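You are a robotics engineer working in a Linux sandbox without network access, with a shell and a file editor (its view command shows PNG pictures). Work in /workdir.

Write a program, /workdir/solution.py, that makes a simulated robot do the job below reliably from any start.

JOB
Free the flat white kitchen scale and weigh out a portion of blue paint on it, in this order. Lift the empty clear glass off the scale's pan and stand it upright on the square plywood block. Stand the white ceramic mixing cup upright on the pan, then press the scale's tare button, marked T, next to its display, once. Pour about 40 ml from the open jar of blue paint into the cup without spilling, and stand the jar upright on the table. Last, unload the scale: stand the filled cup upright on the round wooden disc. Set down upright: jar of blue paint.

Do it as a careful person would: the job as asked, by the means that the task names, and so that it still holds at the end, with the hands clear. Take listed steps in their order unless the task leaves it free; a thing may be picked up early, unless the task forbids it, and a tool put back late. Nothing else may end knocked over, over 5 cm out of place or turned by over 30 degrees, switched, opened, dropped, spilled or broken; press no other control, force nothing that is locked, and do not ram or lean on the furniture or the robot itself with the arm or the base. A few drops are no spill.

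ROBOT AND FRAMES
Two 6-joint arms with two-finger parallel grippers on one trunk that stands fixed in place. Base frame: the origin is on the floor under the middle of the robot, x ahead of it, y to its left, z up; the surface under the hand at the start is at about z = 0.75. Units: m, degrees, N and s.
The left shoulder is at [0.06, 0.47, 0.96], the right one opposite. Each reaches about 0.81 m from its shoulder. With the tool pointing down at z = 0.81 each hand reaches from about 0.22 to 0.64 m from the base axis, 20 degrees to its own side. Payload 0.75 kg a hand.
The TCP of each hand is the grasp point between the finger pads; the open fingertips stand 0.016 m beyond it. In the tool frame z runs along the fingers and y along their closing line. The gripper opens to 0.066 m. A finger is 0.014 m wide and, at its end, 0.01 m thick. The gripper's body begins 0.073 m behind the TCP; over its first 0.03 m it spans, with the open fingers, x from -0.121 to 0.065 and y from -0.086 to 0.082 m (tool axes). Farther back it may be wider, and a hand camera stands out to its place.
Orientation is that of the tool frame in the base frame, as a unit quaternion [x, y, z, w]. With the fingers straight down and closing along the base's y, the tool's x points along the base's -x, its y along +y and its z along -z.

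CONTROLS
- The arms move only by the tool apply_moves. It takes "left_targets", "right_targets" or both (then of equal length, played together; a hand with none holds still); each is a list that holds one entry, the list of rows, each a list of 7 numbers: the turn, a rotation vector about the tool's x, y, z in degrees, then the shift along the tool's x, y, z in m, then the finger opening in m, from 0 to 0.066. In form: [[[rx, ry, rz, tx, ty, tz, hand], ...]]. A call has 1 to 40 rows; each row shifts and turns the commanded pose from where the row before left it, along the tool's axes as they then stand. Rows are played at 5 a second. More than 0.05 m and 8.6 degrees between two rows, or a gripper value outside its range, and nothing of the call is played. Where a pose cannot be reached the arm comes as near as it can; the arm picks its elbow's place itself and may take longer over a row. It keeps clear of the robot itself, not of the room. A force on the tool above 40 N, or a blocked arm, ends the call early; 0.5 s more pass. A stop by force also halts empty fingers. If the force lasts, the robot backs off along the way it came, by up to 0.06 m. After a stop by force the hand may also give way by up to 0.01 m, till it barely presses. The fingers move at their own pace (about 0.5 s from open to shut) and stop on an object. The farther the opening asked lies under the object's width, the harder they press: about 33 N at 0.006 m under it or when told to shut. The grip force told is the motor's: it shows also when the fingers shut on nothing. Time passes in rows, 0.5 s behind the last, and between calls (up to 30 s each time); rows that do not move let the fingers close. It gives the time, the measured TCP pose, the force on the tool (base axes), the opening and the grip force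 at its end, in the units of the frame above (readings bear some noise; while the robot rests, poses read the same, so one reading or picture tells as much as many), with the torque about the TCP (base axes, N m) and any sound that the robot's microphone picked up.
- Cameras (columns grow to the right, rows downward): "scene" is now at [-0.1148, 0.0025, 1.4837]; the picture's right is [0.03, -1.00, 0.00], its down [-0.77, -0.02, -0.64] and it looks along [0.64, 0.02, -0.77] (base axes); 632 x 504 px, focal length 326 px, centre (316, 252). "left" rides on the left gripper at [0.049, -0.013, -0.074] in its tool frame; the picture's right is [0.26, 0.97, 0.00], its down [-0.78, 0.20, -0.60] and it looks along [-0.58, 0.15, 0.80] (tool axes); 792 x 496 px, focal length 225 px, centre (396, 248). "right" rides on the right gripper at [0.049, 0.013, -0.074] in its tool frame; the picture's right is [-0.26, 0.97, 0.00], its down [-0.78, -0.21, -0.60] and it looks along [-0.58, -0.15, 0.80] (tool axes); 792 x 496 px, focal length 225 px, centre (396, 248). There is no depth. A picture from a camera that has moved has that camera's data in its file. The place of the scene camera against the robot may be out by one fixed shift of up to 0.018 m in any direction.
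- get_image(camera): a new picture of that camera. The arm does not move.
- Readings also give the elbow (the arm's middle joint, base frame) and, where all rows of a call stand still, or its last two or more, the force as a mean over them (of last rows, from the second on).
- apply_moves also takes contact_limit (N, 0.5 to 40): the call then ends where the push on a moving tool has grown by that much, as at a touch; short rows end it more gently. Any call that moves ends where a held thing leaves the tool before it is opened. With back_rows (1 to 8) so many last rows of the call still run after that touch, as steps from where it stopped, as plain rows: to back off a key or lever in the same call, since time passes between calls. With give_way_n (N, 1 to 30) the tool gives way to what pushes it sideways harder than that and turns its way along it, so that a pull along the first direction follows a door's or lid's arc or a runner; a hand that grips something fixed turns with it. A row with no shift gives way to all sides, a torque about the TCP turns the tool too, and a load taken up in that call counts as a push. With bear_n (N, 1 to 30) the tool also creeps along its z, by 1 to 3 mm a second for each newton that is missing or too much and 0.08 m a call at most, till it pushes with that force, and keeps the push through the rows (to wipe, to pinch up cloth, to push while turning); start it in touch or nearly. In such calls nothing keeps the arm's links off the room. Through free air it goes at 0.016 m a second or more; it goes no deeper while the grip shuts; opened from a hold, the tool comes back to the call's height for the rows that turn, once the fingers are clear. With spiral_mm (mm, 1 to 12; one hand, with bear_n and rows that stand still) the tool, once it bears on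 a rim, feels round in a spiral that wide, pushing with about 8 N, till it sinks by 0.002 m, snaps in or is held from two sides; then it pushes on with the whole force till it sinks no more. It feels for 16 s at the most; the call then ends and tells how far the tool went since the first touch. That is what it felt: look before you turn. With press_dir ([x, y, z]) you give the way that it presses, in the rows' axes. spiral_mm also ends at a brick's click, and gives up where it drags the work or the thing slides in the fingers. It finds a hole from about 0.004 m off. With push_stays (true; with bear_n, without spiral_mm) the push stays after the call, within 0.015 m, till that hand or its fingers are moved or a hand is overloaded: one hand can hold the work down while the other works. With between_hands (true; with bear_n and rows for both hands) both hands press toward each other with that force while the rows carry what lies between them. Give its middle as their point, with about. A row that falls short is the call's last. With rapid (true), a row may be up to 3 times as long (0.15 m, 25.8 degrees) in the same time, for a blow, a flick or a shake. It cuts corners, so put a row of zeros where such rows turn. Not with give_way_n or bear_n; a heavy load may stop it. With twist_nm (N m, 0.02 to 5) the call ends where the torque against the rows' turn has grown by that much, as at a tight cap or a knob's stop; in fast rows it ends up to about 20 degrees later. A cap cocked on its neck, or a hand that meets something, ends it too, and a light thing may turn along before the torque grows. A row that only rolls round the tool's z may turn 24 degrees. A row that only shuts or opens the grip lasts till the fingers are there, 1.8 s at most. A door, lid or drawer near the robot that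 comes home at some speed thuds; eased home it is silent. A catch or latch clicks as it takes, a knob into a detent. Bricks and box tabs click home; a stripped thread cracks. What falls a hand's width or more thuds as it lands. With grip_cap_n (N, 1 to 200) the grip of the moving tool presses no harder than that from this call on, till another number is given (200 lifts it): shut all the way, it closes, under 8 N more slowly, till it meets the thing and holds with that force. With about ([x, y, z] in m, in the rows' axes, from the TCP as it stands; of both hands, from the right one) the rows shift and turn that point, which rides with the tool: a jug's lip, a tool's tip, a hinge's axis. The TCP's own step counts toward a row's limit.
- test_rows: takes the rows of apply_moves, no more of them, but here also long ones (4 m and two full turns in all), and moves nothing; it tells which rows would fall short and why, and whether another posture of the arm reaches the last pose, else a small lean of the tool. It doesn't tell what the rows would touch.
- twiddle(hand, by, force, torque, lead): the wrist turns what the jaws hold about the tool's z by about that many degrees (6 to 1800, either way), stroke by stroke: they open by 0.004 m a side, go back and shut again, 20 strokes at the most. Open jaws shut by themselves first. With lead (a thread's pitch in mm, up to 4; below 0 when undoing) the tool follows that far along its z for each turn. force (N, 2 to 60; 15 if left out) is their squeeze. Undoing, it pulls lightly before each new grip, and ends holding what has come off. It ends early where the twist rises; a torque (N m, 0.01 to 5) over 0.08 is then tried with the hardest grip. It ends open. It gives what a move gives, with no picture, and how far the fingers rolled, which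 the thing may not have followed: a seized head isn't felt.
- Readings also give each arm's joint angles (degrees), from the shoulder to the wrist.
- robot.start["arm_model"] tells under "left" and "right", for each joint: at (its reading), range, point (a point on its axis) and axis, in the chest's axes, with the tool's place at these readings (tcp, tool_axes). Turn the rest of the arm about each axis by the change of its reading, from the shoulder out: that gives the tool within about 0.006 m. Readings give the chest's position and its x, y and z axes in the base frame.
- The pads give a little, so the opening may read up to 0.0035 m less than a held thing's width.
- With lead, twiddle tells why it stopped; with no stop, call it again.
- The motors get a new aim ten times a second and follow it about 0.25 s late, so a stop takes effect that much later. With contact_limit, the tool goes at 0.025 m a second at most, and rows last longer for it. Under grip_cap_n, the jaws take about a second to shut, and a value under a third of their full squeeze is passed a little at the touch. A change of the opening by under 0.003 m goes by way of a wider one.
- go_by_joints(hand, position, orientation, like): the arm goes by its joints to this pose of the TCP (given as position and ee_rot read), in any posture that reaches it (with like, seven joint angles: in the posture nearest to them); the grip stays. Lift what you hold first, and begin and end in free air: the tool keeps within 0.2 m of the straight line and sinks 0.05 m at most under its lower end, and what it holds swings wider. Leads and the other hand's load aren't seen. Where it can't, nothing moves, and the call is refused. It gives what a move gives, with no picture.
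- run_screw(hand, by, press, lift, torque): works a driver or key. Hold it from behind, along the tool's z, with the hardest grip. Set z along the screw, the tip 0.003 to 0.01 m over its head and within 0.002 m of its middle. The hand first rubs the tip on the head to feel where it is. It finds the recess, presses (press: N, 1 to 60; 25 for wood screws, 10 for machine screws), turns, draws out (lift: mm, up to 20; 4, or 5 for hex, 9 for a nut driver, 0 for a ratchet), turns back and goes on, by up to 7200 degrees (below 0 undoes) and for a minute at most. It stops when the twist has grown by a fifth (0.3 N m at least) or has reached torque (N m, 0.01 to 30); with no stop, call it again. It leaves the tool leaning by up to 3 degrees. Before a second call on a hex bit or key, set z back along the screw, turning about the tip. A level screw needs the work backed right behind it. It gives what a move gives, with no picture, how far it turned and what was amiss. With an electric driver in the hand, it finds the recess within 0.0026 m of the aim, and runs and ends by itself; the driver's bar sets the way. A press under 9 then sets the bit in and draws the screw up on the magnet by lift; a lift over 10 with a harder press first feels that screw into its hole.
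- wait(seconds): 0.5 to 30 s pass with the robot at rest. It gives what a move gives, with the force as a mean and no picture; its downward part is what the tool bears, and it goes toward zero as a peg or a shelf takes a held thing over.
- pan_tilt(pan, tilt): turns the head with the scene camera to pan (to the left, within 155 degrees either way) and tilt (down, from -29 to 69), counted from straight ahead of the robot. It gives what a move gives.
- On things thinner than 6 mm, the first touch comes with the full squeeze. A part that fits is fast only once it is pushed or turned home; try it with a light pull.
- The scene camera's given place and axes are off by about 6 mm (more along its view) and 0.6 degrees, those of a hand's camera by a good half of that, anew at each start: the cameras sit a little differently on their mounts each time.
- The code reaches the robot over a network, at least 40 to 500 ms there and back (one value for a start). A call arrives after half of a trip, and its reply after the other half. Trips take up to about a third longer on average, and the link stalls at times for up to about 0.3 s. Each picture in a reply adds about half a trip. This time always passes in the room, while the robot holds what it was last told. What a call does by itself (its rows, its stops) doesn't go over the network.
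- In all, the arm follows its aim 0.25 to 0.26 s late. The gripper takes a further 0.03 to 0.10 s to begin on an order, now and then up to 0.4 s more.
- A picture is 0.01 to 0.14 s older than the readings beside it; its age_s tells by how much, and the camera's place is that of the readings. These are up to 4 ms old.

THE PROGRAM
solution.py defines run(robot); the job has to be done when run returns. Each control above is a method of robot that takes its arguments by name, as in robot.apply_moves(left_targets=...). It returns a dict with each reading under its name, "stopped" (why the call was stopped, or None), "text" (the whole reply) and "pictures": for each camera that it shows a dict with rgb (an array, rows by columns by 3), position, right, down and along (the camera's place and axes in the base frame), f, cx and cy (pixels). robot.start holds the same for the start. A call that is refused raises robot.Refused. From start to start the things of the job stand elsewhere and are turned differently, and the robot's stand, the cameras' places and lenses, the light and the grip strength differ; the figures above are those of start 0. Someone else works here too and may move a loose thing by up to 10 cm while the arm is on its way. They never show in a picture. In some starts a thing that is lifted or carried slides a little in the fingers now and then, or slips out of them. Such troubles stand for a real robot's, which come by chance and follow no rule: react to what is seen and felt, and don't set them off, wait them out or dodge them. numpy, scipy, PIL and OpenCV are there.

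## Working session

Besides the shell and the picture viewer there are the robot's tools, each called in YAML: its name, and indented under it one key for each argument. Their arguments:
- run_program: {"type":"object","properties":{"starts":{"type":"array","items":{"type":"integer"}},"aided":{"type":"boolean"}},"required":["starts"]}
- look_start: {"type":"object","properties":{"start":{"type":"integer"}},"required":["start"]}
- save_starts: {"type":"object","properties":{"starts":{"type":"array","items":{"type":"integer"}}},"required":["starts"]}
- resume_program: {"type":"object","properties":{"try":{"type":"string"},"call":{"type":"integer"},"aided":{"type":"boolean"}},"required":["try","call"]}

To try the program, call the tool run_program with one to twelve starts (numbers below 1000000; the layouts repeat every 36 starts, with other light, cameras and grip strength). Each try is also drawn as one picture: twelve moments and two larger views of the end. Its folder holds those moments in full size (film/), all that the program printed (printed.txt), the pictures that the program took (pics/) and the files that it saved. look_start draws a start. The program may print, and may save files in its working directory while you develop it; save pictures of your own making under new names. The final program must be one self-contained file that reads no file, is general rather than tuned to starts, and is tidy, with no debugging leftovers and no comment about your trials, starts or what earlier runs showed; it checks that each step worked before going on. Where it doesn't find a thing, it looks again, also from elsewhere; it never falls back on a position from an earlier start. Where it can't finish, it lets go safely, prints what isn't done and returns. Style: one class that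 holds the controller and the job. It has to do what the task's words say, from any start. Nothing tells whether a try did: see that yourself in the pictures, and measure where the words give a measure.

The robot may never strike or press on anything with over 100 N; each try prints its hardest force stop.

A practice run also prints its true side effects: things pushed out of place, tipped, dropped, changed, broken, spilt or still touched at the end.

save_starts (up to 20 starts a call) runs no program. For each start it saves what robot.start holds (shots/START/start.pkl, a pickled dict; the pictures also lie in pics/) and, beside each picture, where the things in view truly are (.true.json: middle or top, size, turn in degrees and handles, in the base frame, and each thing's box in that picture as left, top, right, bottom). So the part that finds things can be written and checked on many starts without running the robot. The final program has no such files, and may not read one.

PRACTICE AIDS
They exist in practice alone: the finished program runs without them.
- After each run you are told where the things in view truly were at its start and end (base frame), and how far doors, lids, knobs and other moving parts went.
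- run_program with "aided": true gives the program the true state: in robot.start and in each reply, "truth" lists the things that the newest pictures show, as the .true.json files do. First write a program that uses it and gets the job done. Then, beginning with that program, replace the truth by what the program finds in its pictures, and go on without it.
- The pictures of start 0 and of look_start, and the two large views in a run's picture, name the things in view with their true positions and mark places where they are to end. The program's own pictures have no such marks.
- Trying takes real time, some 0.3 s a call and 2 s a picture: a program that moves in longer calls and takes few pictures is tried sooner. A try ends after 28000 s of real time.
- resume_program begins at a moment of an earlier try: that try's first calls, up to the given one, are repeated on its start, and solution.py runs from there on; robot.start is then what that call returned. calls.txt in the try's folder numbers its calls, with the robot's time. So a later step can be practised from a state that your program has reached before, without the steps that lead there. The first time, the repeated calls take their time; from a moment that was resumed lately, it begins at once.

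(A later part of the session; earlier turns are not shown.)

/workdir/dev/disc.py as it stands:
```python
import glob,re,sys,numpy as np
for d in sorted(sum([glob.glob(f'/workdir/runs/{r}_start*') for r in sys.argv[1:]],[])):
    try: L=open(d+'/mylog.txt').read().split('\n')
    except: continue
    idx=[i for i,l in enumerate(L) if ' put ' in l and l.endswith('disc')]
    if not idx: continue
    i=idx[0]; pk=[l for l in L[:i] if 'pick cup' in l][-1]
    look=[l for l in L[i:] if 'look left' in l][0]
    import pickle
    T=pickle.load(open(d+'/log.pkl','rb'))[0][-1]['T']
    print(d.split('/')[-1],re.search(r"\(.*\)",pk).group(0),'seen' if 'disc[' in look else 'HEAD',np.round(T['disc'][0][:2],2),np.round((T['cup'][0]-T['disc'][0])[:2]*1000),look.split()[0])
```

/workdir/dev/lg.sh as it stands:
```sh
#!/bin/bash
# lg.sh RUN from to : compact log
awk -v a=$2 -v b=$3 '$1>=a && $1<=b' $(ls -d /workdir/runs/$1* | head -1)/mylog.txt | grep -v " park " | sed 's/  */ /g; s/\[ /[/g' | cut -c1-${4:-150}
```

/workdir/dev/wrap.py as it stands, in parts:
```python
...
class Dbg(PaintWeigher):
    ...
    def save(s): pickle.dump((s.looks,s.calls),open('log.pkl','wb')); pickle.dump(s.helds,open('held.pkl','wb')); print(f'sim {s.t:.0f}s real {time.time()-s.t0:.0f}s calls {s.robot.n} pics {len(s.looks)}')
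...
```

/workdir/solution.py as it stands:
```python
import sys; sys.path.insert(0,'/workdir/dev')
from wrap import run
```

run_program:
  starts: [296,301,316,323,305,320,309,312]
  aided: true

```text
start 296: the program ran to its end; ended at 353 s after 186 calls; force stops 0; side effects: none; picture: runs/027_start296/film.png
truly, at the start (base frame, m): spare rinse glass middle [0.45, 0.118, 0.797], turned -90.0 degrees; plywood block middle [0.262, -0.276, 0.759], turned -145.0 degrees; mixing cup middle [0.385, 0.368, 0.776], turned -46.0 degrees; kitchen scale pan top [0.45, 0.118, 0.768], turned 0.0 degrees; jar of blue paint middle [0.404, -0.066, 0.781], turned -83.0 degrees; white table top [0.669, -0.462, 0.75], turned -90.0 degrees; wooden disc middle [0.669, 0.179, 0.754], turned 114.0 degrees; kitchen scale middle [0.45, 0.1, 0.759], turned 0.0 degrees; black turntable middle [0.736, -0.182, 0.813], turned to -0.0 degrees (shut 0.0, open 360.0)
truly, at the end (base frame, m): spare rinse glass middle [0.261, -0.276, 0.797], turned -45.0 degrees; plywood block middle [0.262, -0.276, 0.759], turned -145.0 degrees; mixing cup middle [0.675, 0.176, 0.785], turned -94.0 degrees; kitchen scale pan top [0.45, 0.118, 0.768], turned 0.0 degrees; jar of blue paint middle [0.396, -0.096, 0.781], turned -73.0 degrees; white table top [0.669, -0.462, 0.75], turned -90.0 degrees; wooden disc middle [0.67, 0.179, 0.754], turned 114.0 degrees
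truly, parts that move: black turntable turns from 0 (shut) to 360 (open) degrees: -0 at the start, -0 to -0 on the way, -0 at the end; kitchen scale tare button slides from 0 (shut) to 2 (open) mm: -0 at the start, -0 to 2 on the way, -0 at the end
Done, with 53 g of paint in the cup.
sim 352s real 492s calls 186 pics 41

start 301: the program ran to its end; ended at 407 s after 224 calls; force stops 0; side effects: none; picture: runs/027_start301/film.png
truly, at the start (base frame, m): spare rinse glass middle [0.4, 0.168, 0.797], turned -90.0 degrees; plywood block middle [0.274, -0.228, 0.759], turned 163.0 degrees; mixing cup middle [0.329, 0.365, 0.776], turned 27.0 degrees; kitchen scale pan top [0.4, 0.168, 0.768], turned 0.0 degrees; kitchen scale tare button middle [0.455, 0.064, 0.769], slid to -0.0 (shut 0.0, open 0.002); jar of blue paint middle [0.476, -0.027, 0.781], turned -47.0 degrees; white table top [0.619, -0.412, 0.75], turned -90.0 degrees; wooden disc middle [0.514, 0.405, 0.754], turned -10.0 degrees; kitchen scale middle [0.4, 0.15, 0.759], turned 0.0 degrees
truly, at the end (base frame, m): spare rinse glass middle [0.278, -0.229, 0.797], turned -120.0 degrees; plywood block middle [0.275, -0.227, 0.759], turned 163.0 degrees; mixing cup middle [0.517, 0.403, 0.785], turned 37.0 degrees; kitchen scale pan top [0.4, 0.168, 0.768], turned 0.0 degrees; jar of blue paint middle [0.48, -0.025, 0.781], turned -48.0 degrees; white table top [0.619, -0.412, 0.75], turned -90.0 degrees; wooden disc middle [0.515, 0.405, 0.754], turned -10.0 degrees
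truly, parts that move: kitchen scale tare button slides from 0 (shut) to 2 (open) mm: -0 at the start, -0 to 2 on the way, -0 at the end; black turntable turns from 0 (shut) to 360 (open) degrees: -0 at the start, -0 to -0 on the way, -0 at the end
Done, with 53 g of paint in the cup.
sim 406s real 545s calls 224 pics 47

start 316: the program ran to its end; ended at 343 s after 187 calls; force stops 0; side effects: none; picture: runs/027_start316/film.png
truly, at the start (base frame, m): spare rinse glass middle [0.35, 0.118, 0.797], turned -90.0 degrees; plywood block middle [0.329, -0.22, 0.759], turned -140.0 degrees; mixing cup middle [0.264, 0.362, 0.776], turned 16.0 degrees; kitchen scale pan top [0.35, 0.118, 0.768], turned 0.0 degrees; kitchen scale tare button middle [0.405, 0.014, 0.769], slid to -0.0 (shut 0.0, open 0.002); jar of blue paint middle [0.428, -0.077, 0.781], turned -74.0 degrees; white table top [0.569, -0.462, 0.75], turned -90.0 degrees; wooden disc middle [0.428, 0.378, 0.754], turned 53.0 degrees; kitchen scale middle [0.35, 0.1, 0.759], turned 0.0 degrees; black turntable middle [0.636, -0.182, 0.813], turned to -0.0 degrees (shut 0.0, open 360.0)
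truly, at the end (base frame, m): spare rinse glass middle [0.331, -0.223, 0.797], turned -147.0 degrees; plywood block middle [0.33, -0.219, 0.759], turned -139.0 degrees; mixing cup middle [0.43, 0.375, 0.785], turned 27.0 degrees; kitchen scale pan top [0.35, 0.118, 0.768], turned 0.0 degrees; jar of blue paint middle [0.429, -0.076, 0.781], turned -73.0 degrees; white table top [0.569, -0.462, 0.75], turned -90.0 degrees; wooden disc middle [0.429, 0.378, 0.754], turned 53.0 degrees; rinse glass middle [0.585, -0.374, 0.779], turned -105.0 degrees
truly, parts that move: kitchen scale tare button slides from 0 (shut) to 2 (open) mm: -0 at the start, -0 to 2 on the way, -0 at the end; black turntable turns from 0 (shut) to 360 (open) degrees: -0 at the start, -0 to -0 on the way, -0 at the end
Done, with 52 g of paint in the cup.
sim 343s real 477s calls 187 pics 40

start 323: the program ran to its end; ended at 329 s after 181 calls; force stops 0; side effects: none; picture: runs/027_start323/film.png
truly, at the start (base frame, m): spare rinse glass middle [0.45, 0.218, 0.797], turned -90.0 degrees; plywood block middle [0.366, -0.103, 0.759], turned 101.0 degrees; mixing cup middle [0.271, 0.393, 0.776], turned -127.0 degrees; kitchen scale pan top [0.45, 0.218, 0.768], turned 0.0 degrees; kitchen scale tare button middle [0.505, 0.114, 0.769], slid to -0.0 (shut 0.0, open 0.002); jar of blue paint middle [0.524, 0.006, 0.781], turned -63.0 degrees; white table top [0.669, -0.362, 0.75], turned -90.0 degrees; wooden disc middle [0.705, 0.396, 0.754], turned -9.0 degrees; kitchen scale middle [0.45, 0.2, 0.759], turned 0.0 degrees
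truly, at the end (base frame, m): spare rinse glass middle [0.369, -0.103, 0.797], turned -167.0 degrees; plywood block middle [0.367, -0.105, 0.759], turned 101.0 degrees; mixing cup middle [0.71, 0.393, 0.785], turned -167.0 degrees; kitchen scale pan top [0.45, 0.218, 0.768], turned 0.0 degrees; jar of blue paint middle [0.525, 0.006, 0.781], turned -63.0 degrees; white table top [0.669, -0.362, 0.75], turned -90.0 degrees; wooden disc middle [0.71, 0.395, 0.754], turned -9.0 degrees
truly, parts that move: kitchen scale tare button slides from 0 (shut) to 2 (open) mm: -0 at the start, -0 to 2 on the way, -0 at the end; black turntable turns from 0 (shut) to 360 (open) degrees: -0 at the start, -0 to -0 on the way, -0 at the end
Done, with 53 g of paint in the cup.
sim 328s real 436s calls 181 pics 40

start 305: the program ran to its end; ended at 401 s after 219 calls; force stops 0; side effects: none; picture: runs/027_start305/film.png
truly, at the start (base frame, m): spare rinse glass middle [0.4, 0.118, 0.797], turned -90.0 degrees; plywood block middle [0.293, -0.115, 0.759], turned 19.0 degrees; mixing cup middle [0.335, 0.283, 0.776], turned -179.0 degrees; kitchen scale pan top [0.4, 0.118, 0.768], turned 0.0 degrees; jar of blue paint middle [0.453, -0.156, 0.781], turned -143.0 degrees; white table top [0.619, -0.462, 0.75], turned -90.0 degrees; wooden disc middle [0.586, 0.383, 0.754], turned 86.0 degrees; kitchen scale middle [0.4, 0.1, 0.759], turned 0.0 degrees; black turntable middle [0.686, -0.182, 0.813], turned to -0.0 degrees (shut 0.0, open 360.0)
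truly, at the end (base frame, m): spare rinse glass middle [0.295, -0.118, 0.797], turned -125.0 degrees; plywood block middle [0.294, -0.117, 0.759], turned 19.0 degrees; mixing cup middle [0.589, 0.38, 0.785], turned -162.0 degrees; kitchen scale pan top [0.4, 0.118, 0.768], turned 0.0 degrees; jar of blue paint middle [0.487, -0.097, 0.781], turned -152.0 degrees; white table top [0.619, -0.462, 0.75], turned -90.0 degrees; wooden disc middle [0.587, 0.383, 0.754], turned 86.0 degrees; rinse glass middle [0.635, -0.374, 0.779], turned -105.0 degrees
truly, parts that move: black turntable turns from 0 (shut) to 360 (open) degrees: -0 at the start, -0 to -0 on the way, -0 at the end; kitchen scale tare button slides from 0 (shut) to 2 (open) mm: -0 at the start, -0 to 2 on the way, -0 at the end
Done, with 53 g of paint in the cup.
sim 401s real 527s calls 219 pics 44

start 320: the program ran to its end; ended at 360 s after 187 calls; force stops 0; side effects: none; picture: runs/027_start320/film.png
truly, at the start (base frame, m): spare rinse glass middle [0.45, 0.218, 0.797], turned -90.0 degrees; plywood block middle [0.292, -0.106, 0.759], turned -54.0 degrees; mixing cup middle [0.401, 0.409, 0.776], turned -138.0 degrees; kitchen scale pan top [0.45, 0.218, 0.768], turned 0.0 degrees; kitchen scale tare button middle [0.505, 0.114, 0.769], slid to -0.0 (shut 0.0, open 0.002); jar of blue paint middle [0.495, -0.019, 0.781], turned 101.0 degrees; white table top [0.669, -0.362, 0.75], turned -90.0 degrees; wooden disc middle [0.697, 0.292, 0.754], turned -106.0 degrees; kitchen scale middle [0.45, 0.2, 0.759], turned 0.0 degrees
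truly, at the end (base frame, m): spare rinse glass middle [0.292, -0.107, 0.797], turned -137.0 degrees; plywood block middle [0.292, -0.106, 0.759], turned -54.0 degrees; mixing cup middle [0.703, 0.288, 0.785], turned -177.0 degrees; kitchen scale pan top [0.45, 0.218, 0.768], turned 0.0 degrees; jar of blue paint middle [0.494, -0.019, 0.781], turned 101.0 degrees; white table top [0.669, -0.362, 0.75], turned -90.0 degrees; wooden disc middle [0.698, 0.291, 0.754], turned -107.0 degrees
truly, parts that move: kitchen scale tare button slides from 0 (shut) to 2 (open) mm: -0 at the start, -0 to 2 on the way, -0 at the end; black turntable turns from 0 (shut) to 360 (open) degrees: -0 at the start, -0 to -0 on the way, -0 at the end
Done, with 51 g of paint in the cup.
sim 359s real 478s calls 187 pics 42

start 309: the program ran to its end; ended at 339 s after 205 calls; force stops 0; side effects: none; picture: runs/027_start309/film.png
truly, at the start (base frame, m): spare rinse glass middle [0.4, 0.168, 0.797], turned -90.0 degrees; plywood block middle [0.283, -0.125, 0.759], turned 73.0 degrees; mixing cup middle [0.35, 0.356, 0.776], turned 6.0 degrees; kitchen scale pan top [0.4, 0.168, 0.768], turned 0.0 degrees; kitchen scale tare button middle [0.455, 0.064, 0.769], slid to -0.0 (shut 0.0, open 0.002); jar of blue paint middle [0.385, -0.004, 0.781], turned -1.0 degrees; white table top [0.619, -0.412, 0.75], turned -90.0 degrees; wooden disc middle [0.495, 0.438, 0.754], turned 57.0 degrees; kitchen scale middle [0.4, 0.15, 0.759], turned 0.0 degrees
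truly, at the end (base frame, m): spare rinse glass middle [0.282, -0.13, 0.797], turned -93.0 degrees; plywood block middle [0.283, -0.125, 0.759], turned 73.0 degrees; mixing cup middle [0.499, 0.45, 0.785], turned 18.0 degrees; kitchen scale pan top [0.4, 0.168, 0.768], turned 0.0 degrees; jar of blue paint middle [0.372, -0.039, 0.781], turned 10.0 degrees; white table top [0.619, -0.412, 0.75], turned -90.0 degrees; wooden disc middle [0.495, 0.438, 0.754], turned 57.0 degrees
truly, parts that move: kitchen scale tare button slides from 0 (shut) to 2 (open) mm: -0 at the start, -0 to 2 on the way, -0 at the end; black turntable turns from 0 (shut) to 360 (open) degrees: -0 at the start, -0 to -0 on the way, -0 at the end
Trouble (pour the paint): the left hand was stopped (stopped in row 9 (left hand): the held thing left the tool; the commanded pose is now the measured one)
Done, with 54 g of paint in the cup.
sim 339s real 504s calls 205 pics 44

start 312: the program ran to its end; ended at 437 s after 202 calls; force stops 0; side effects: none; picture: runs/027_start312/film.png
truly, at the start (base frame, m): spare rinse glass middle [0.4, 0.168, 0.797], turned -90.0 degrees; plywood block middle [0.352, -0.197, 0.759], turned 68.0 degrees; mixing cup middle [0.358, 0.405, 0.776], turned -149.0 degrees; kitchen scale pan top [0.4, 0.168, 0.768], turned 0.0 degrees; kitchen scale tare button middle [0.455, 0.064, 0.769], slid to -0.0 (shut 0.0, open 0.002); jar of blue paint middle [0.448, -0.04, 0.781], turned 179.0 degrees; white table top [0.619, -0.412, 0.75], turned -90.0 degrees; wooden disc middle [0.614, 0.337, 0.754], turned 23.0 degrees; kitchen scale middle [0.4, 0.15, 0.759], turned 0.0 degrees
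truly, at the end (base frame, m): spare rinse glass middle [0.354, -0.197, 0.797], turned -157.0 degrees; plywood block middle [0.354, -0.196, 0.759], turned 68.0 degrees; mixing cup middle [0.621, 0.342, 0.785], turned -135.0 degrees; kitchen scale pan top [0.4, 0.168, 0.768], turned 0.0 degrees; jar of blue paint middle [0.45, -0.039, 0.781], turned 179.0 degrees; white table top [0.619, -0.412, 0.75], turned -90.0 degrees; wooden disc middle [0.616, 0.336, 0.754], turned 23.0 degrees
truly, parts that move: kitchen scale tare button slides from 0 (shut) to 2 (open) mm: -0 at the start, -0 to 2 on the way, -0 at the end; black turntable turns from 0 (shut) to 360 (open) degrees: -0 at the start, -0 to -0 on the way, -0 at the end
Done, with 51 g of paint in the cup.
sim 436s real 558s calls 202 pics 45
```

```bash
cd /workdir; cp job.py solution.py; OMP_NUM_THREADS=1 python3 dev/disc.py 027; for d in runs/027*; do awk '/ tare/,/ pour/' $d/mylog.txt | tail -8 | grep -v "TRUE button\|DISPLAY\|pour\|look" | sed 's/  */ /g; s/\[ /[/g' | cut -c1-70 | tail -3 | tr '\n' '|'; echo; done; python3 - <<'EOF'
from PIL import Image
import glob
ps=sorted(glob.glob('runs/027*/press.png'))
im=Image.new('RGB',(1200,600))
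for i,p in enumerate(ps): im.paste(Image.open(p).convert('RGB').crop((30,30,150,150)).resize((300,300),Image.LANCZOS),(i%4*300,i//4*300))
im.resize((900,450)).save('/tmp/m.png')
EOF
```

```text
027_start296 ('left', 38, -1) seen [0.67 0.18] [ 5. -3.] 172
027_start301 ('left', 0, -1) seen [0.52 0.4 ] [ 2. -2.] 209
027_start305 ('left', 10, -1) seen [0.59 0.38] [ 2. -3.] 205
027_start309 ('left', 0, -1) seen [0.5  0.44] [ 4. 12.] 191
027_start312 ('left', 10, 1) seen [0.62 0.34] [5. 6.] 185
027_start316 ('left', 0, -1) seen [0.43 0.38] [ 1. -3.] 172
027_start320 ('left', 38, -1) seen [0.7  0.29] [ 5. -3.] 171
027_start323 ('left', 20, -1) seen [0.71 0.4 ] [ 0. -2.] 168
 84 184 mv l 3 [506.3 14.3 785.7] lag [2.5 -1.5 12.2] F [-16.2 18.5 10| 86 186 mv l 5 [514.8 6. 829.6] lag [-2. 3.9 -28.4] F [12.6 -13. -5.3]| 87 189 mv l 7 [461.5 10.3 883.3] lag [2.2 0.9 -19.8] F [16. -19.3 -2.|
122 244 mv l 3 [459.8 62.6 782.7] lag [2. 0.9 9.2] F [-20.8 21.8 11.1]|124 246 mv l 5 [468.3 52.5 823.3] lag [-3.1 4.8 -26.3] F [-3.6 5. -7.9|125 248 mv l 6 [433.2 35.5 880.2] lag [0.3 4.2 -24.1] F [-4. 5.9 -8.7]|
 85 170 mv l 3 [460.4 16.1 782.7] lag [4.6 -2.4 18.5] F [-1.9 3.5 13.6| 87 172 mv l 5 [466.3 6.4 823.4] lag [-2.8 3.4 -20.8] F [20.4 -23.1 -3| 88 174 mv l 7 [407.7 13.3 870.6] lag [0.2 0. -16.9] F [15.7 -20.7 -4.|
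 88 156 mv l 3 [456.4 55.9 785.4] lag [3. 0.4 8.8] F [10.5 -11.3 13. ]| 90 158 mv l 5 [464.8 46.9 830.2] lag [-1.9 5.1 -22.6] F [14.5 -14.2 -| 91 160 mv l 6 [428.1 30.2 870. ] lag [0.9 6.9 -26.5] F [1.3 -0.4 -7.4|
100 248 mv l 3 [460.2 64.3 785.4] lag [2.5 -2.8 13.2] F [2.3 -2.4 15.6|102 251 mv l 5 [466.1 57.8 822.1] lag [-5.4 4.7 -25.6] F [-1.6 1.9 -8.|103 253 mv l 7 [422. 47.7 884.6] lag [-0.9 3.3 -21.9] F [2.6 -3.3 -7.4|
 86 184 mv l 3 [410.6 14.9 784.9] lag [1.4 -1. 11.5] F [-10.2 12.7 11.| 88 186 mv l 5 [418.3 4.8 827.7] lag [-2.9 4.2 -22.1] F [9.8 -12.8 -5.| 89 188 mv l 7 [369.5 -3.2 882. ] lag [0.3 3.6 -22.4] F [-0.3 0.9 -9.1|
 84 176 mv l 3 [506.6 111.5 784. ] lag [1.1 -0.5 12.4] F [-20.5 14.8 1| 86 179 mv l 5 [516.6 103.4 821.7] lag [-4.2 3.7 -26.1] F [-1.6 1. -8.| 87 181 mv l 7 [467.9 101. 880.3] lag [2.7 1. -19.9] F [17.1 -15.7 -3.|
 82 161 mv l 3 [508.8 109.9 786.2] lag [0.8 1.2 10.1] F [-21.3 16.3 10| 84 164 mv l 5 [520.2 101. 826.7] lag [-2.9 4. -26.1] F [-0.5 2. -8.8]| 85 166 mv l 6 [477.8 87.3 874.3] lag [-3.1 1.8 -23.3] F [9. -7.4 -6.3|
```

View /tmp/m.png

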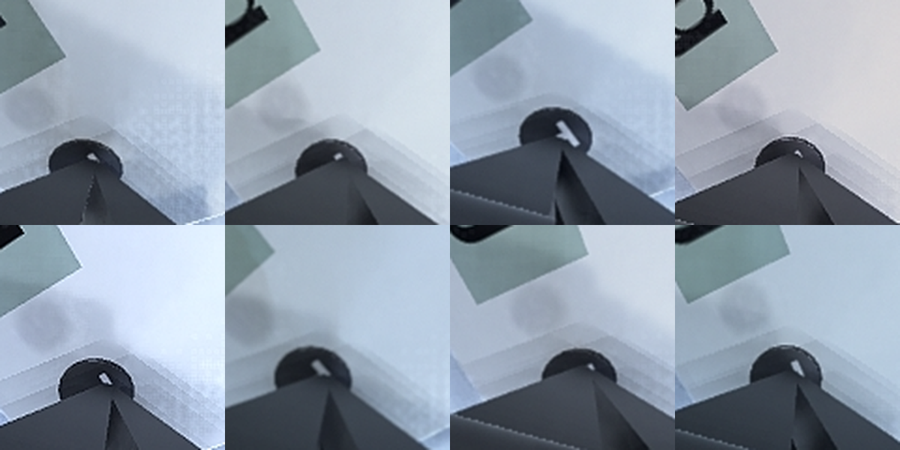

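```bash
cd /workdir; bash dev/lg.sh 027_start309 176 204 135 | grep -v "^19[5-8]"; grep -n "held thing left" -B4 -A3 runs/027_start309/mylog.txt | sed 's/  */ /g; s/\[ /[/g' | cut -c1-170
```

```text
176 300 mv l 23 [421.7 121.8 926. ] lag [-0.5 1.4 2.6] F [-15.1 16.6 -2.8] w 36.1 
177 300 look left scale[-0.2 0. ]e[-3.9 2.2] block[0.1 1.2]e[-3.5 0. ] disc[-2.9 -2.7]e[-3.9 5.4] jar[-0. 0.8]e[-3.1 1.4] cup[-0.1 0.1]
178 303 mv l 8 [378.1 135.4 868. ] lag [-0.7 1.2 -12.9] F [14.3 -15.8 -4.1] w 36.1 
179 303 look left scale[-0.1 -0. ]e[-4. 2.2] block[-0.1 0.2]e[-3.6 0.3] disc[0.2 0.5]e[-3.7 5.9] cup[-0.1 -0.2]e[-3.7 2.6] q [-0.5 0.4 
180 305 mv l 2 [378.1 136.1 862. ] lag [0.7 -3.4 6.5] F [2.9 -2.6 5.9] w 36.1 
181 306 mv l 2 [377. 137.3 860.1] lag [-0.5 -4.2 7.1] F [2.1 -3.2 5. ] w 36.1 
182 307 mv l 3 [378.4 139.6 834.5] lag [-1.3 -4.7 7. ] F [2.1 -3.6 5.9] w 36.1 
183 309 mv l 3 [382.1 141.2 816.4] lag [-0.2 -5.3 7.6] F [2.7 -3.9 5.9] w 36.1 
184 310 TRUE cup moved [2. 2. 1.] tilt 2
184 310 mv l 2 [383.1 141.9 816.2] lag [0.8 -4.6 7.4] F [0.6 -3.5 9.1] w 3.0 
186 312 mv l 7 [380.7 142.3 856.6] lag [-5. 3.4 -18.5] F [-1.7 0.9 -11.3] w 2.7 cup off [2.9 -2.6 -1.5] tilt 4 
188 315 mv l 9 [419.4 124.9 922.2] lag [-3.7 -0.2 1. ] F [-15.7 15.5 -4.4] w 2.7 cup off [2.8 -2.6 -1.1] tilt 4 
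189 315 put [491.3 443.9 759. ] -3.459804472286142 disc
190 320 mv l 21 [533. 418.3 910.5] lag [-2.9 -2.6 -17. ] F [22.9 -5.1 -2. ] w 2.5 cup off [5.5 -4. -8.5] tilt 4 
191 320 look left disc[0.2 -0.8]e[-3.6 5.1] q [-0.5 0.5 -0.8 2.3 2.8 6.2]
191 320 set_down [491.4 443.1 759. ] -3.459804472286142
192 320 feel_down left 2.0 0.008 0.0
193 323 mv l 9 [490.9 403.1 835.1] lag [-2. -1.7 -4.6] F [11. -1.3 0. ] w 2.5 cup off [5.2 -4.5 -8.3] tilt 4 
194 324 mv l 2 [493.6 403.2 827.7] lag [-0.3 -2.4 2.1] F [3.7 -1.3 4.4] w 2.5 cup off [5.1 -4.5 -8.9] tilt 3 
199 330 mv l 3 [494.9 402.3 814.1] lag [1. -3.3 9.5] F [2.7 -0.5 12.9] w 2.5 cup off [5.5 -3.4 -7.1] tilt 2 
199 330 release
200 331 TRUE cup moved [0. 16. 0.] tilt 1
200 331 mv l 2 [494. 402.2 808.9] lag [0.1 -3.4 4.3] F [-1.1 0.8 5.1] w 36.3 
201 333 TRUE cup moved [0. -4. -1.] tilt 0
201 333 mv l 7 [491.8 395.5 857.6] lag [-7.8 -0.7 -17.5] F [-1. 0.1 -10.2] w 36.3 
202 335 mv l 7 [531.1 416.2 919.1] lag [-5.3 -3.4 -0.4] F [-19.5 1.4 -1.8] w 36.3 
203 335 look left cup[0.1 12.5]e[-4.9 3.9] q [-0.5 0.5 -0.8 2.3 2.8 6.2]
203 335 inspect cup
203 335 check
203 335 find glass cup jar block disc
204 339 mv l 13 [306. 545. 1022.5] lag [2. -1.2 -3.7] F [13.3 3. 4.8] w 36.3 
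125- 98 170 mv l 3 [389.8 2.8 812.9] lag [0.2 5.8 1.4] F [-12.3 13. 4.1] w 66.0 
126- 99 171 mv l 3 [391. -4.5 791.5] lag [0.6 5.1 0.3] F [-10.7 13.8 6.1] w 66.0 
127-100 173 mv l 2 [391.2 -5.4 791.4] lag [0.8 4.2 0.2] F [-11.6 14.2 3.5] w 52.6 
128-102 175 mv l 7 [389. -2.9 831.2] lag [-2.7 7.6 -27.5] F [-0.2 2.2 -11. ] w 52.6 jar off [3.9 -0.7 0.8] tilt 1 
129:104 178 mv l 9 [393.3 17. 921. ] lag [2. -1.6 -21.1] F [5.6 -4.3 4.3] w 0.0 jar off [-7.6 -12. -127.6] tilt 0 stopped in row 9 (left hand): the held thing left the to
130:104 178 RAISE the left hand was stopped (stopped in row 9 (left hand): the held thing left the tool; the commanded pose is now the measured one)
131:104 178 RAISE the left hand was stopped (stopped in row 9 (left hand): the held thing left the tool; the commanded pose is now the measured one)
132-104 178 back_off
133-104 178 release
134-105 179 mv l 2 [392.7 17.2 920.8] lag [-0.6 0.2 -0.2] F [-6. 6.7 0.5] w 65.8 
```

```bash
cd /workdir; cp job.py solution.py; cp job.py dev/job_028.py; awk 'length>120' solution.py; python3 -c "import solution"; diff dev/job_019.py solution.py
```

```text
727a728,732
>     def lift_off(self, hand):
>         """Raises a hand by the shoulder alone, so that the fingertips don't drag what they press on."""
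>         q = self.joints(hand, self.command[hand])
>         self.play(hand, [self.forward(hand, q - [0, lift, 0, 0, 0, 0]) for lift in np.linspace(1.5, 7.5, 5)])
> 
752c757,760
<         """For each grip (hand, lean and side), the cost and heading of its best way to a thing at this foot."""
---
>         """For each grip (hand, lean and side), the cost and heading of its best way to a thing at this foot.
> 
>         A grip costs more if it has gone wrong before, or if it leans and hangs the cup before the camera.
>         """
766c774,775
<             stances[grip] = cost + 0.3 * self.troubles[name, grip], heading
---
>             blind = name == "cup" and lean > 20 and side * self.lens[hand]["position"][1] < 0
>             stances[grip] = cost + 0.3 * self.troubles[name, grip] + 0.15 * blind, heading
1054c1063
<             tip = tips[tips[:, 2].argmin()] * 0.8 + tips.mean(axis=0) * 0.2
---
>             tip = np.r_[tips[:, :2].mean(axis=0), tips[:, 2].min()]
1060,1062c1069,1070
<             pose = self.place("scale", BUTTON) - tip, post[1]
<             self.feel_down(hand, pose, 4.5, 0.010)
<             self.move(hand, (pose[0] + 0.04 * UP, pose[1]))
---
>             self.feel_down(hand, (self.place("scale", BUTTON) - tip, post[1]), 4.5, 0.010)
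>             self.lift_off(hand)
```

run_program:
  starts: [400,401,402,403,404,405,406,407,408,409,410,411]

```text
start 400: the program ran to its end; ended at 419 s after 209 calls; force stops 0; side effects: none; picture: runs/028_start400/film.png
truly, at the start (base frame, m): spare rinse glass middle [0.4, 0.218, 0.797], turned -90.0 degrees; plywood block middle [0.281, -0.226, 0.759], turned 66.0 degrees; mixing cup middle [0.361, 0.444, 0.776], turned 21.0 degrees; kitchen scale pan top [0.4, 0.218, 0.768], turned 0.0 degrees; kitchen scale tare button middle [0.455, 0.114, 0.769], slid to -0.0 (shut 0.0, open 0.002); jar of blue paint middle [0.431, -0.088, 0.781], turned 110.0 degrees; white table top [0.619, -0.362, 0.75], turned -90.0 degrees; wooden disc middle [0.575, 0.459, 0.754], turned 26.0 degrees; kitchen scale middle [0.4, 0.2, 0.759], turned 0.0 degrees; black turntable middle [0.686, -0.082, 0.813], turned to -0.0 degrees (shut 0.0, open 360.0); rinse glass middle [0.635, -0.274, 0.779], turned -105.0 degrees
truly, at the end (base frame, m): spare rinse glass middle [0.284, -0.23, 0.797], turned -156.0 degrees; plywood block middle [0.281, -0.226, 0.759], turned 66.0 degrees; mixing cup middle [0.581, 0.457, 0.785], turned 24.0 degrees; kitchen scale pan top [0.4, 0.218, 0.768], turned 0.0 degrees; jar of blue paint middle [0.433, -0.087, 0.781], turned 110.0 degrees; white table top [0.619, -0.362, 0.75], turned -90.0 degrees; wooden disc middle [0.576, 0.459, 0.754], turned 26.0 degrees; kitchen scale middle [0.4, 0.2, 0.759], turned 0.0 degrees
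truly, parts that move: kitchen scale tare button slides from 0 (shut) to 2 (open) mm: -0 at the start, -0 to 2 on the way, -0 at the end; black turntable turns from 0 (shut) to 360 (open) degrees: -0 at the start, -0 to -0 on the way, -0 at the end
Done, with 52 g of paint in the cup.

start 401: the program ran to its end; ended at 370 s after 191 calls; force stops 0; side effects: none; picture: runs/028_start401/film.png
truly, at the start (base frame, m): spare rinse glass middle [0.4, 0.168, 0.797], turned -90.0 degrees; plywood block middle [0.28, -0.164, 0.759], turned -87.0 degrees; mixing cup middle [0.298, 0.346, 0.776], turned -154.0 degrees; kitchen scale pan top [0.4, 0.168, 0.768], turned 0.0 degrees; kitchen scale tare button middle [0.455, 0.064, 0.769], slid to -0.0 (shut 0.0, open 0.002); jar of blue paint middle [0.465, -0.102, 0.781], turned 17.0 degrees; white table top [0.619, -0.412, 0.75], turned -90.0 degrees; wooden disc middle [0.649, 0.353, 0.754], turned -30.0 degrees; kitchen scale middle [0.4, 0.15, 0.759], turned 0.0 degrees; black turntable middle [0.686, -0.132, 0.813], turned to -0.0 degrees (shut 0.0, open 360.0); rinse glass middle [0.635, -0.324, 0.779], turned -105.0 degrees
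truly, at the end (base frame, m): spare rinse glass middle [0.282, -0.164, 0.797], turned -95.0 degrees; plywood block middle [0.28, -0.164, 0.759], turned -87.0 degrees; mixing cup middle [0.659, 0.356, 0.785], turned -135.0 degrees; kitchen scale pan top [0.4, 0.168, 0.768], turned 0.0 degrees; jar of blue paint middle [0.467, -0.102, 0.781], turned 18.0 degrees; white table top [0.619, -0.412, 0.75], turned -90.0 degrees; wooden disc middle [0.652, 0.352, 0.754], turned -30.0 degrees
truly, parts that move: kitchen scale tare button slides from 0 (shut) to 2 (open) mm: -0 at the start, -0 to 2 on the way, -0 at the end; black turntable turns from 0 (shut) to 360 (open) degrees: -0 at the start, -0 to -0 on the way, -0 at the end
Done, with 52 g of paint in the cup.

start 402: the program ran to its end; ended at 415 s after 227 calls; force stops 0; side effects: none; picture: runs/028_start402/film.png
truly, at the start (base frame, m): spare rinse glass middle [0.45, 0.168, 0.797], turned -90.0 degrees; plywood block middle [0.48, -0.224, 0.759], turned 40.0 degrees; mixing cup middle [0.412, 0.401, 0.776], turned -4.0 degrees; kitchen scale pan top [0.45, 0.168, 0.768], turned 0.0 degrees; jar of blue paint middle [0.485, -0.036, 0.781], turned -81.0 degrees; white table top [0.669, -0.412, 0.75], turned -90.0 degrees; wooden disc middle [0.589, 0.361, 0.754], turned 15.0 degrees; kitchen scale middle [0.45, 0.15, 0.759], turned 0.0 degrees; black turntable middle [0.736, -0.132, 0.813], turned to -0.0 degrees (shut 0.0, open 360.0)
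truly, at the end (base frame, m): spare rinse glass middle [0.486, -0.223, 0.797], turned -145.0 degrees; plywood block middle [0.481, -0.223, 0.759], turned 40.0 degrees; mixing cup middle [0.597, 0.365, 0.785], turned -3.0 degrees; kitchen scale pan top [0.45, 0.168, 0.768], turned 0.0 degrees; jar of blue paint middle [0.488, -0.034, 0.781], turned -81.0 degrees; white table top [0.669, -0.412, 0.75], turned -90.0 degrees; wooden disc middle [0.591, 0.361, 0.754], turned 15.0 degrees
truly, parts that move: black turntable turns from 0 (shut) to 360 (open) degrees: -0 at the start, -0 to -0 on the way, -0 at the end; kitchen scale tare button slides from 0 (shut) to 2 (open) mm: -0 at the start, -0 to 2 on the way, -0 at the end
Done, with 54 g of paint in the cup.

start 403: the program ran to its end; ended at 370 s after 201 calls; force stops 0; side effects: none; picture: runs/028_start403/film.png
truly, at the start (base frame, m): spare rinse glass middle [0.4, 0.218, 0.797], turned -90.0 degrees; plywood block middle [0.289, -0.133, 0.759], turned -129.0 degrees; mixing cup middle [0.338, 0.405, 0.776], turned -67.0 degrees; kitchen scale pan top [0.4, 0.218, 0.768], turned 0.0 degrees; kitchen scale tare button middle [0.455, 0.114, 0.769], slid to -0.0 (shut 0.0, open 0.002); jar of blue paint middle [0.435, -0.079, 0.781], turned -36.0 degrees; white table top [0.619, -0.362, 0.75], turned -90.0 degrees; wooden disc middle [0.597, 0.36, 0.754], turned 68.0 degrees; kitchen scale middle [0.4, 0.2, 0.759], turned 0.0 degrees; black turntable middle [0.686, -0.082, 0.813], turned to -0.0 degrees (shut 0.0, open 360.0); rinse glass middle [0.635, -0.274, 0.779], turned -105.0 degrees
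truly, at the end (base frame, m): spare rinse glass middle [0.29, -0.134, 0.797], turned -99.0 degrees; plywood block middle [0.29, -0.134, 0.759], turned -130.0 degrees; mixing cup middle [0.607, 0.363, 0.785], turned -77.0 degrees; kitchen scale pan top [0.4, 0.218, 0.768], turned 0.0 degrees; jar of blue paint middle [0.441, -0.078, 0.781], turned -33.0 degrees; white table top [0.619, -0.362, 0.75], turned -90.0 degrees; wooden disc middle [0.598, 0.359, 0.754], turned 68.0 degrees; kitchen scale middle [0.4, 0.2, 0.759], turned 0.0 degrees
truly, parts that move: kitchen scale tare button slides from 0 (shut) to 2 (open) mm: -0 at the start, -0 to 2 on the way, -0 at the end; black turntable turns from 0 (shut) to 360 (open) degrees: -0 at the start, -0 to -0 on the way, -0 at the end
Done, with 54 g of paint in the cup.

start 404: the program ran to its end; ended at 390 s after 188 calls; force stops 0; side effects: none; picture: runs/028_start404/film.png
truly, at the start (base frame, m): spare rinse glass middle [0.45, 0.118, 0.797], turned -90.0 degrees; plywood block middle [0.262, -0.276, 0.759], turned -145.0 degrees; mixing cup middle [0.385, 0.368, 0.776], turned -46.0 degrees; kitchen scale pan top [0.45, 0.118, 0.768], turned 0.0 degrees; jar of blue paint middle [0.404, -0.066, 0.781], turned -83.0 degrees; white table top [0.669, -0.462, 0.75], turned -90.0 degrees; wooden disc middle [0.669, 0.179, 0.754], turned 114.0 degrees; kitchen scale middle [0.45, 0.1, 0.759], turned 0.0 degrees
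truly, at the end (base frame, m): spare rinse glass middle [0.259, -0.277, 0.797], turned -43.0 degrees; plywood block middle [0.262, -0.276, 0.759], turned -145.0 degrees; mixing cup middle [0.673, 0.173, 0.785], turned -96.0 degrees; kitchen scale pan top [0.45, 0.118, 0.768], turned 0.0 degrees; jar of blue paint middle [0.397, -0.094, 0.781], turned -73.0 degrees; white table top [0.669, -0.462, 0.75], turned -90.0 degrees; wooden disc middle [0.673, 0.177, 0.754], turned 114.0 degrees
truly, parts that move: black turntable turns from 0 (shut) to 360 (open) degrees: -0 at the start, -0 to -0 on the way, -0 at the end; kitchen scale tare button slides from 0 (shut) to 2 (open) mm: -0 at the start, -0 to 2 on the way, -0 at the end
Done, with 52 g of paint in the cup.

start 405: the program ran to its end; ended at 390 s after 210 calls; force stops 0; side effects: none; picture: runs/028_start405/film.png
truly, at the start (base frame, m): spare rinse glass middle [0.45, 0.218, 0.797], turned -90.0 degrees; plywood block middle [0.284, -0.197, 0.759], turned -157.0 degrees; mixing cup middle [0.312, 0.44, 0.776], turned -104.0 degrees; kitchen scale pan top [0.45, 0.218, 0.768], turned 0.0 degrees; kitchen scale tare button middle [0.505, 0.114, 0.769], slid to -0.0 (shut 0.0, open 0.002); jar of blue paint middle [0.303, 0.014, 0.781], turned 126.0 degrees; white table top [0.669, -0.362, 0.75], turned -90.0 degrees; wooden disc middle [0.628, 0.345, 0.754], turned -95.0 degrees; kitchen scale middle [0.45, 0.2, 0.759], turned 0.0 degrees
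truly, at the end (base frame, m): spare rinse glass middle [0.288, -0.197, 0.797], turned -108.0 degrees; plywood block middle [0.285, -0.198, 0.759], turned -157.0 degrees; mixing cup middle [0.635, 0.349, 0.785], turned -106.0 degrees; kitchen scale pan top [0.45, 0.218, 0.768], turned 0.0 degrees; jar of blue paint middle [0.301, 0.011, 0.781], turned 127.0 degrees; white table top [0.669, -0.362, 0.75], turned -90.0 degrees; wooden disc middle [0.63, 0.345, 0.754], turned -95.0 degrees
truly, parts that move: kitchen scale tare button slides from 0 (shut) to 2 (open) mm: -0 at the start, -0 to 2 on the way, -0 at the end; black turntable turns from 0 (shut) to 360 (open) degrees: -0 at the start, -0 to -0 on the way, -0 at the end
Done, with 52 g of paint in the cup.

start 406: the program ran to its end; ended at 353 s after 183 calls; force stops 1, the hardest at 40 N; side effects: none; picture: runs/028_start406/film.png
truly, at the start (base frame, m): spare rinse glass middle [0.4, 0.168, 0.797], turned -90.0 degrees; plywood block middle [0.426, -0.194, 0.759], turned 132.0 degrees; mixing cup middle [0.228, 0.341, 0.776], turned 166.0 degrees; kitchen scale pan top [0.4, 0.168, 0.768], turned 0.0 degrees; jar of blue paint middle [0.323, -0.041, 0.781], turned 44.0 degrees; white table top [0.619, -0.412, 0.75], turned -90.0 degrees; wooden disc middle [0.556, 0.439, 0.754], turned -121.0 degrees; kitchen scale middle [0.4, 0.15, 0.759], turned 0.0 degrees; black turntable middle [0.686, -0.132, 0.813], turned to -0.0 degrees (shut 0.0, open 360.0)
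truly, at the end (base frame, m): spare rinse glass middle [0.421, -0.201, 0.797], turned -68.0 degrees; plywood block middle [0.427, -0.194, 0.759], turned 132.0 degrees; mixing cup middle [0.556, 0.437, 0.785], turned -100.0 degrees; kitchen scale pan top [0.4, 0.168, 0.768], turned 0.0 degrees; jar of blue paint middle [0.325, -0.043, 0.781], turned 45.0 degrees; white table top [0.619, -0.412, 0.75], turned -90.0 degrees; wooden disc middle [0.556, 0.439, 0.754], turned -121.0 degrees
truly, parts that move: black turntable turns from 0 (shut) to 360 (open) degrees: -0 at the start, -0 to -0 on the way, -0 at the end; kitchen scale tare button slides from 0 (shut) to 2 (open) mm: -0 at the start, -0 to 2 on the way, -0 at the end
Trouble (stand the glass on the block): the right hand was stopped (stopped in row 3 (right hand): the force on the tool passed its limit at 40 N (the readings are from after the stop); the commanded pose is now the measured one)
Done, with 53 g of paint in the cup.

start 407: the program ran to its end; ended at 328 s after 191 calls; force stops 0; side effects: none; picture: runs/028_start407/film.png
truly, at the start (base frame, m): spare rinse glass middle [0.4, 0.218, 0.797], turned -90.0 degrees; plywood block middle [0.268, -0.109, 0.759], turned -5.0 degrees; mixing cup middle [0.236, 0.366, 0.776], turned 96.0 degrees; kitchen scale pan top [0.4, 0.218, 0.768], turned 0.0 degrees; kitchen scale tare button middle [0.455, 0.114, 0.769], slid to -0.0 (shut 0.0, open 0.002); jar of blue paint middle [0.383, 0.035, 0.781], turned -98.0 degrees; white table top [0.619, -0.362, 0.75], turned -90.0 degrees; wooden disc middle [0.51, 0.476, 0.754], turned -111.0 degrees; kitchen scale middle [0.4, 0.2, 0.759], turned 0.0 degrees; black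 turntable middle [0.686, -0.082, 0.813], turned to -0.0 degrees (shut 0.0, open 360.0); rinse glass middle [0.635, -0.274, 0.779], turned -105.0 degrees
truly, at the end (base frame, m): spare rinse glass middle [0.267, -0.11, 0.797], turned -100.0 degrees; plywood block middle [0.268, -0.109, 0.759], turned -5.0 degrees; mixing cup middle [0.512, 0.475, 0.785], turned 126.0 degrees; kitchen scale pan top [0.4, 0.218, 0.768], turned 0.0 degrees; jar of blue paint middle [0.398, 0.023, 0.781], turned -96.0 degrees; white table top [0.619, -0.362, 0.75], turned -90.0 degrees; wooden disc middle [0.511, 0.476, 0.754], turned -111.0 degrees
truly, parts that move: kitchen scale tare button slides from 0 (shut) to 2 (open) mm: -0 at the start, -0 to 2 on the way, -0 at the end; black turntable turns from 0 (shut) to 360 (open) degrees: -0 at the start, -0 to -0 on the way, -0 at the end
Done, with 53 g of paint in the cup.

start 408: the program ran to its end; ended at 373 s after 220 calls; force stops 0; side effects: none; picture: runs/028_start408/film.png
truly, at the start (base frame, m): spare rinse glass middle [0.4, 0.168, 0.797], turned -90.0 degrees; plywood block middle [0.323, -0.245, 0.759], turned -156.0 degrees; mixing cup middle [0.228, 0.349, 0.776], turned 138.0 degrees; kitchen scale pan top [0.4, 0.168, 0.768], turned 0.0 degrees; kitchen scale tare button middle [0.455, 0.064, 0.769], slid to -0.0 (shut 0.0, open 0.002); jar of blue paint middle [0.346, -0.122, 0.781], turned -113.0 degrees; white table top [0.619, -0.412, 0.75], turned -90.0 degrees; wooden disc middle [0.525, 0.374, 0.754], turned -17.0 degrees; kitchen scale middle [0.4, 0.15, 0.759], turned 0.0 degrees; black turntable middle [0.686, -0.132, 0.813], turned to -0.0 degrees (shut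 0.0, open 360.0)
truly, at the end (base frame, m): spare rinse glass middle [0.326, -0.244, 0.797], turned -128.0 degrees; plywood block middle [0.324, -0.244, 0.759], turned -156.0 degrees; mixing cup middle [0.531, 0.373, 0.785], turned -139.0 degrees; kitchen scale pan top [0.4, 0.168, 0.768], turned 0.0 degrees; jar of blue paint middle [0.347, -0.123, 0.781], turned -113.0 degrees; white table top [0.619, -0.412, 0.75], turned -90.0 degrees; wooden disc middle [0.527, 0.374, 0.754], turned -17.0 degrees; rinse glass middle [0.635, -0.324, 0.779], turned -105.0 degrees
truly, parts that move: kitchen scale tare button slides from 0 (shut) to 2 (open) mm: -0 at the start, -0 to 2 on the way, -0 at the end; black turntable turns from 0 (shut) to 360 (open) degrees: -0 at the start, -0 to -0 on the way, -0 at the end
Done, with 54 g of paint in the cup.

start 409: the program ran to its end; ended at 398 s after 217 calls; force stops 0; side effects: none; picture: runs/028_start409/film.png
truly, at the start (base frame, m): spare rinse glass middle [0.4, 0.168, 0.797], turned -90.0 degrees; plywood block middle [0.274, -0.228, 0.759], turned 163.0 degrees; mixing cup middle [0.329, 0.365, 0.776], turned 27.0 degrees; kitchen scale pan top [0.4, 0.168, 0.768], turned 0.0 degrees; kitchen scale tare button middle [0.455, 0.064, 0.769], slid to -0.0 (shut 0.0, open 0.002); jar of blue paint middle [0.476, -0.027, 0.781], turned -47.0 degrees; white table top [0.619, -0.412, 0.75], turned -90.0 degrees; wooden disc middle [0.514, 0.405, 0.754], turned -10.0 degrees; kitchen scale middle [0.4, 0.15, 0.759], turned 0.0 degrees
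truly, at the end (base frame, m): spare rinse glass middle [0.277, -0.229, 0.797], turned -119.0 degrees; plywood block middle [0.274, -0.228, 0.759], turned 163.0 degrees; mixing cup middle [0.516, 0.402, 0.785], turned 45.0 degrees; kitchen scale pan top [0.4, 0.168, 0.768], turned 0.0 degrees; jar of blue paint middle [0.482, -0.027, 0.781], turned -48.0 degrees; white table top [0.619, -0.412, 0.75], turned -90.0 degrees; wooden disc middle [0.515, 0.405, 0.754], turned -10.0 degrees
truly, parts that move: kitchen scale tare button slides from 0 (shut) to 2 (open) mm: -0 at the start, -0 to 2 on the way, -0 at the end; black turntable turns from 0 (shut) to 360 (open) degrees: -0 at the start, -0 to -0 on the way, -0 at the end
Done, with 52 g of paint in the cup.

start 410: the program ran to its end; ended at 377 s after 200 calls; force stops 0; side effects: none; picture: runs/028_start410/film.png
truly, at the start (base frame, m): spare rinse glass middle [0.4, 0.168, 0.797], turned -90.0 degrees; plywood block middle [0.268, -0.185, 0.759], turned 74.0 degrees; mixing cup middle [0.239, 0.367, 0.776], turned -60.0 degrees; kitchen scale pan top [0.4, 0.168, 0.768], turned 0.0 degrees; kitchen scale tare button middle [0.455, 0.064, 0.769], slid to -0.0 (shut 0.0, open 0.002); jar of blue paint middle [0.315, -0.053, 0.781], turned 24.0 degrees; white table top [0.619, -0.412, 0.75], turned -90.0 degrees; wooden disc middle [0.574, 0.266, 0.754], turned -168.0 degrees; kitchen scale middle [0.4, 0.15, 0.759], turned 0.0 degrees; black turntable middle [0.686, -0.132, 0.813], turned to -0.0 degrees (shut 0.0, open 360.0); rinse glass middle [0.635, -0.324, 0.779], turned -105.0 degrees
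truly, at the end (base frame, m): spare rinse glass middle [0.268, -0.189, 0.797], turned -97.0 degrees; plywood block middle [0.268, -0.185, 0.759], turned 74.0 degrees; mixing cup middle [0.58, 0.269, 0.785], turned 6.0 degrees; kitchen scale pan top [0.4, 0.168, 0.768], turned 0.0 degrees; kitchen scale tare button middle [0.455, 0.064, 0.769], slid to -0.0 (shut 0.0, open 0.002); jar of blue paint middle [0.317, -0.053, 0.781], turned 24.0 degrees; white table top [0.619, -0.412, 0.75], turned -90.0 degrees; wooden disc middle [0.574, 0.266, 0.754], turned -168.0 degrees
truly, parts that move: kitchen scale tare button slides from 0 (shut) to 2 (open) mm: -0 at the start, -0 to 2 on the way, -0 at the end; black turntable turns from 0 (shut) to 360 (open) degrees: -0 at the start, -0 to -0 on the way, -0 at the end
Done, with 52 g of paint in the cup.

start 411: the program ran to its end; ended at 474 s after 241 calls; force stops 0; side effects: none; picture: runs/028_start411/film.png
truly, at the start (base frame, m): spare rinse glass middle [0.45, 0.118, 0.797], turned -90.0 degrees; plywood block middle [0.265, -0.19, 0.759], turned -91.0 degrees; mixing cup middle [0.278, 0.231, 0.776], turned 16.0 degrees; kitchen scale pan top [0.45, 0.118, 0.768], turned 0.0 degrees; kitchen scale tare button middle [0.505, 0.014, 0.769], slid to -0.0 (shut 0.0, open 0.002); jar of blue paint middle [0.52, -0.134, 0.781], turned 79.0 degrees; white table top [0.669, -0.462, 0.75], turned -90.0 degrees; wooden disc middle [0.586, 0.36, 0.754], turned 77.0 degrees; kitchen scale middle [0.45, 0.1, 0.759], turned 0.0 degrees
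truly, at the end (base frame, m): spare rinse glass middle [0.264, -0.192, 0.797], turned -33.0 degrees; plywood block middle [0.266, -0.189, 0.759], turned -92.0 degrees; mixing cup middle [0.596, 0.362, 0.785], turned -12.0 degrees; kitchen scale pan top [0.45, 0.118, 0.768], turned 0.0 degrees; kitchen scale tare button middle [0.505, 0.014, 0.769], slid to -0.0 (shut 0.0, open 0.002); jar of blue paint middle [0.369, -0.072, 0.781], turned 95.0 degrees; white table top [0.669, -0.462, 0.75], turned -90.0 degrees; wooden disc middle [0.588, 0.359, 0.754], turned 77.0 degrees
truly, parts that move: kitchen scale tare button slides from 0 (shut) to 2 (open) mm: -0 at the start, -0 to 2 on the way, -0 at the end; black turntable turns from 0 (shut) to 360 (open) degrees: -0 at the start, -0 to -0 on the way, -0 at the end
Trouble (stand the cup on the disc): the left hand was stopped (stopped in row 8 (left hand): the held thing left the tool; the commanded pose is now the measured one)
Done, with 52 g of paint in the cup.
```

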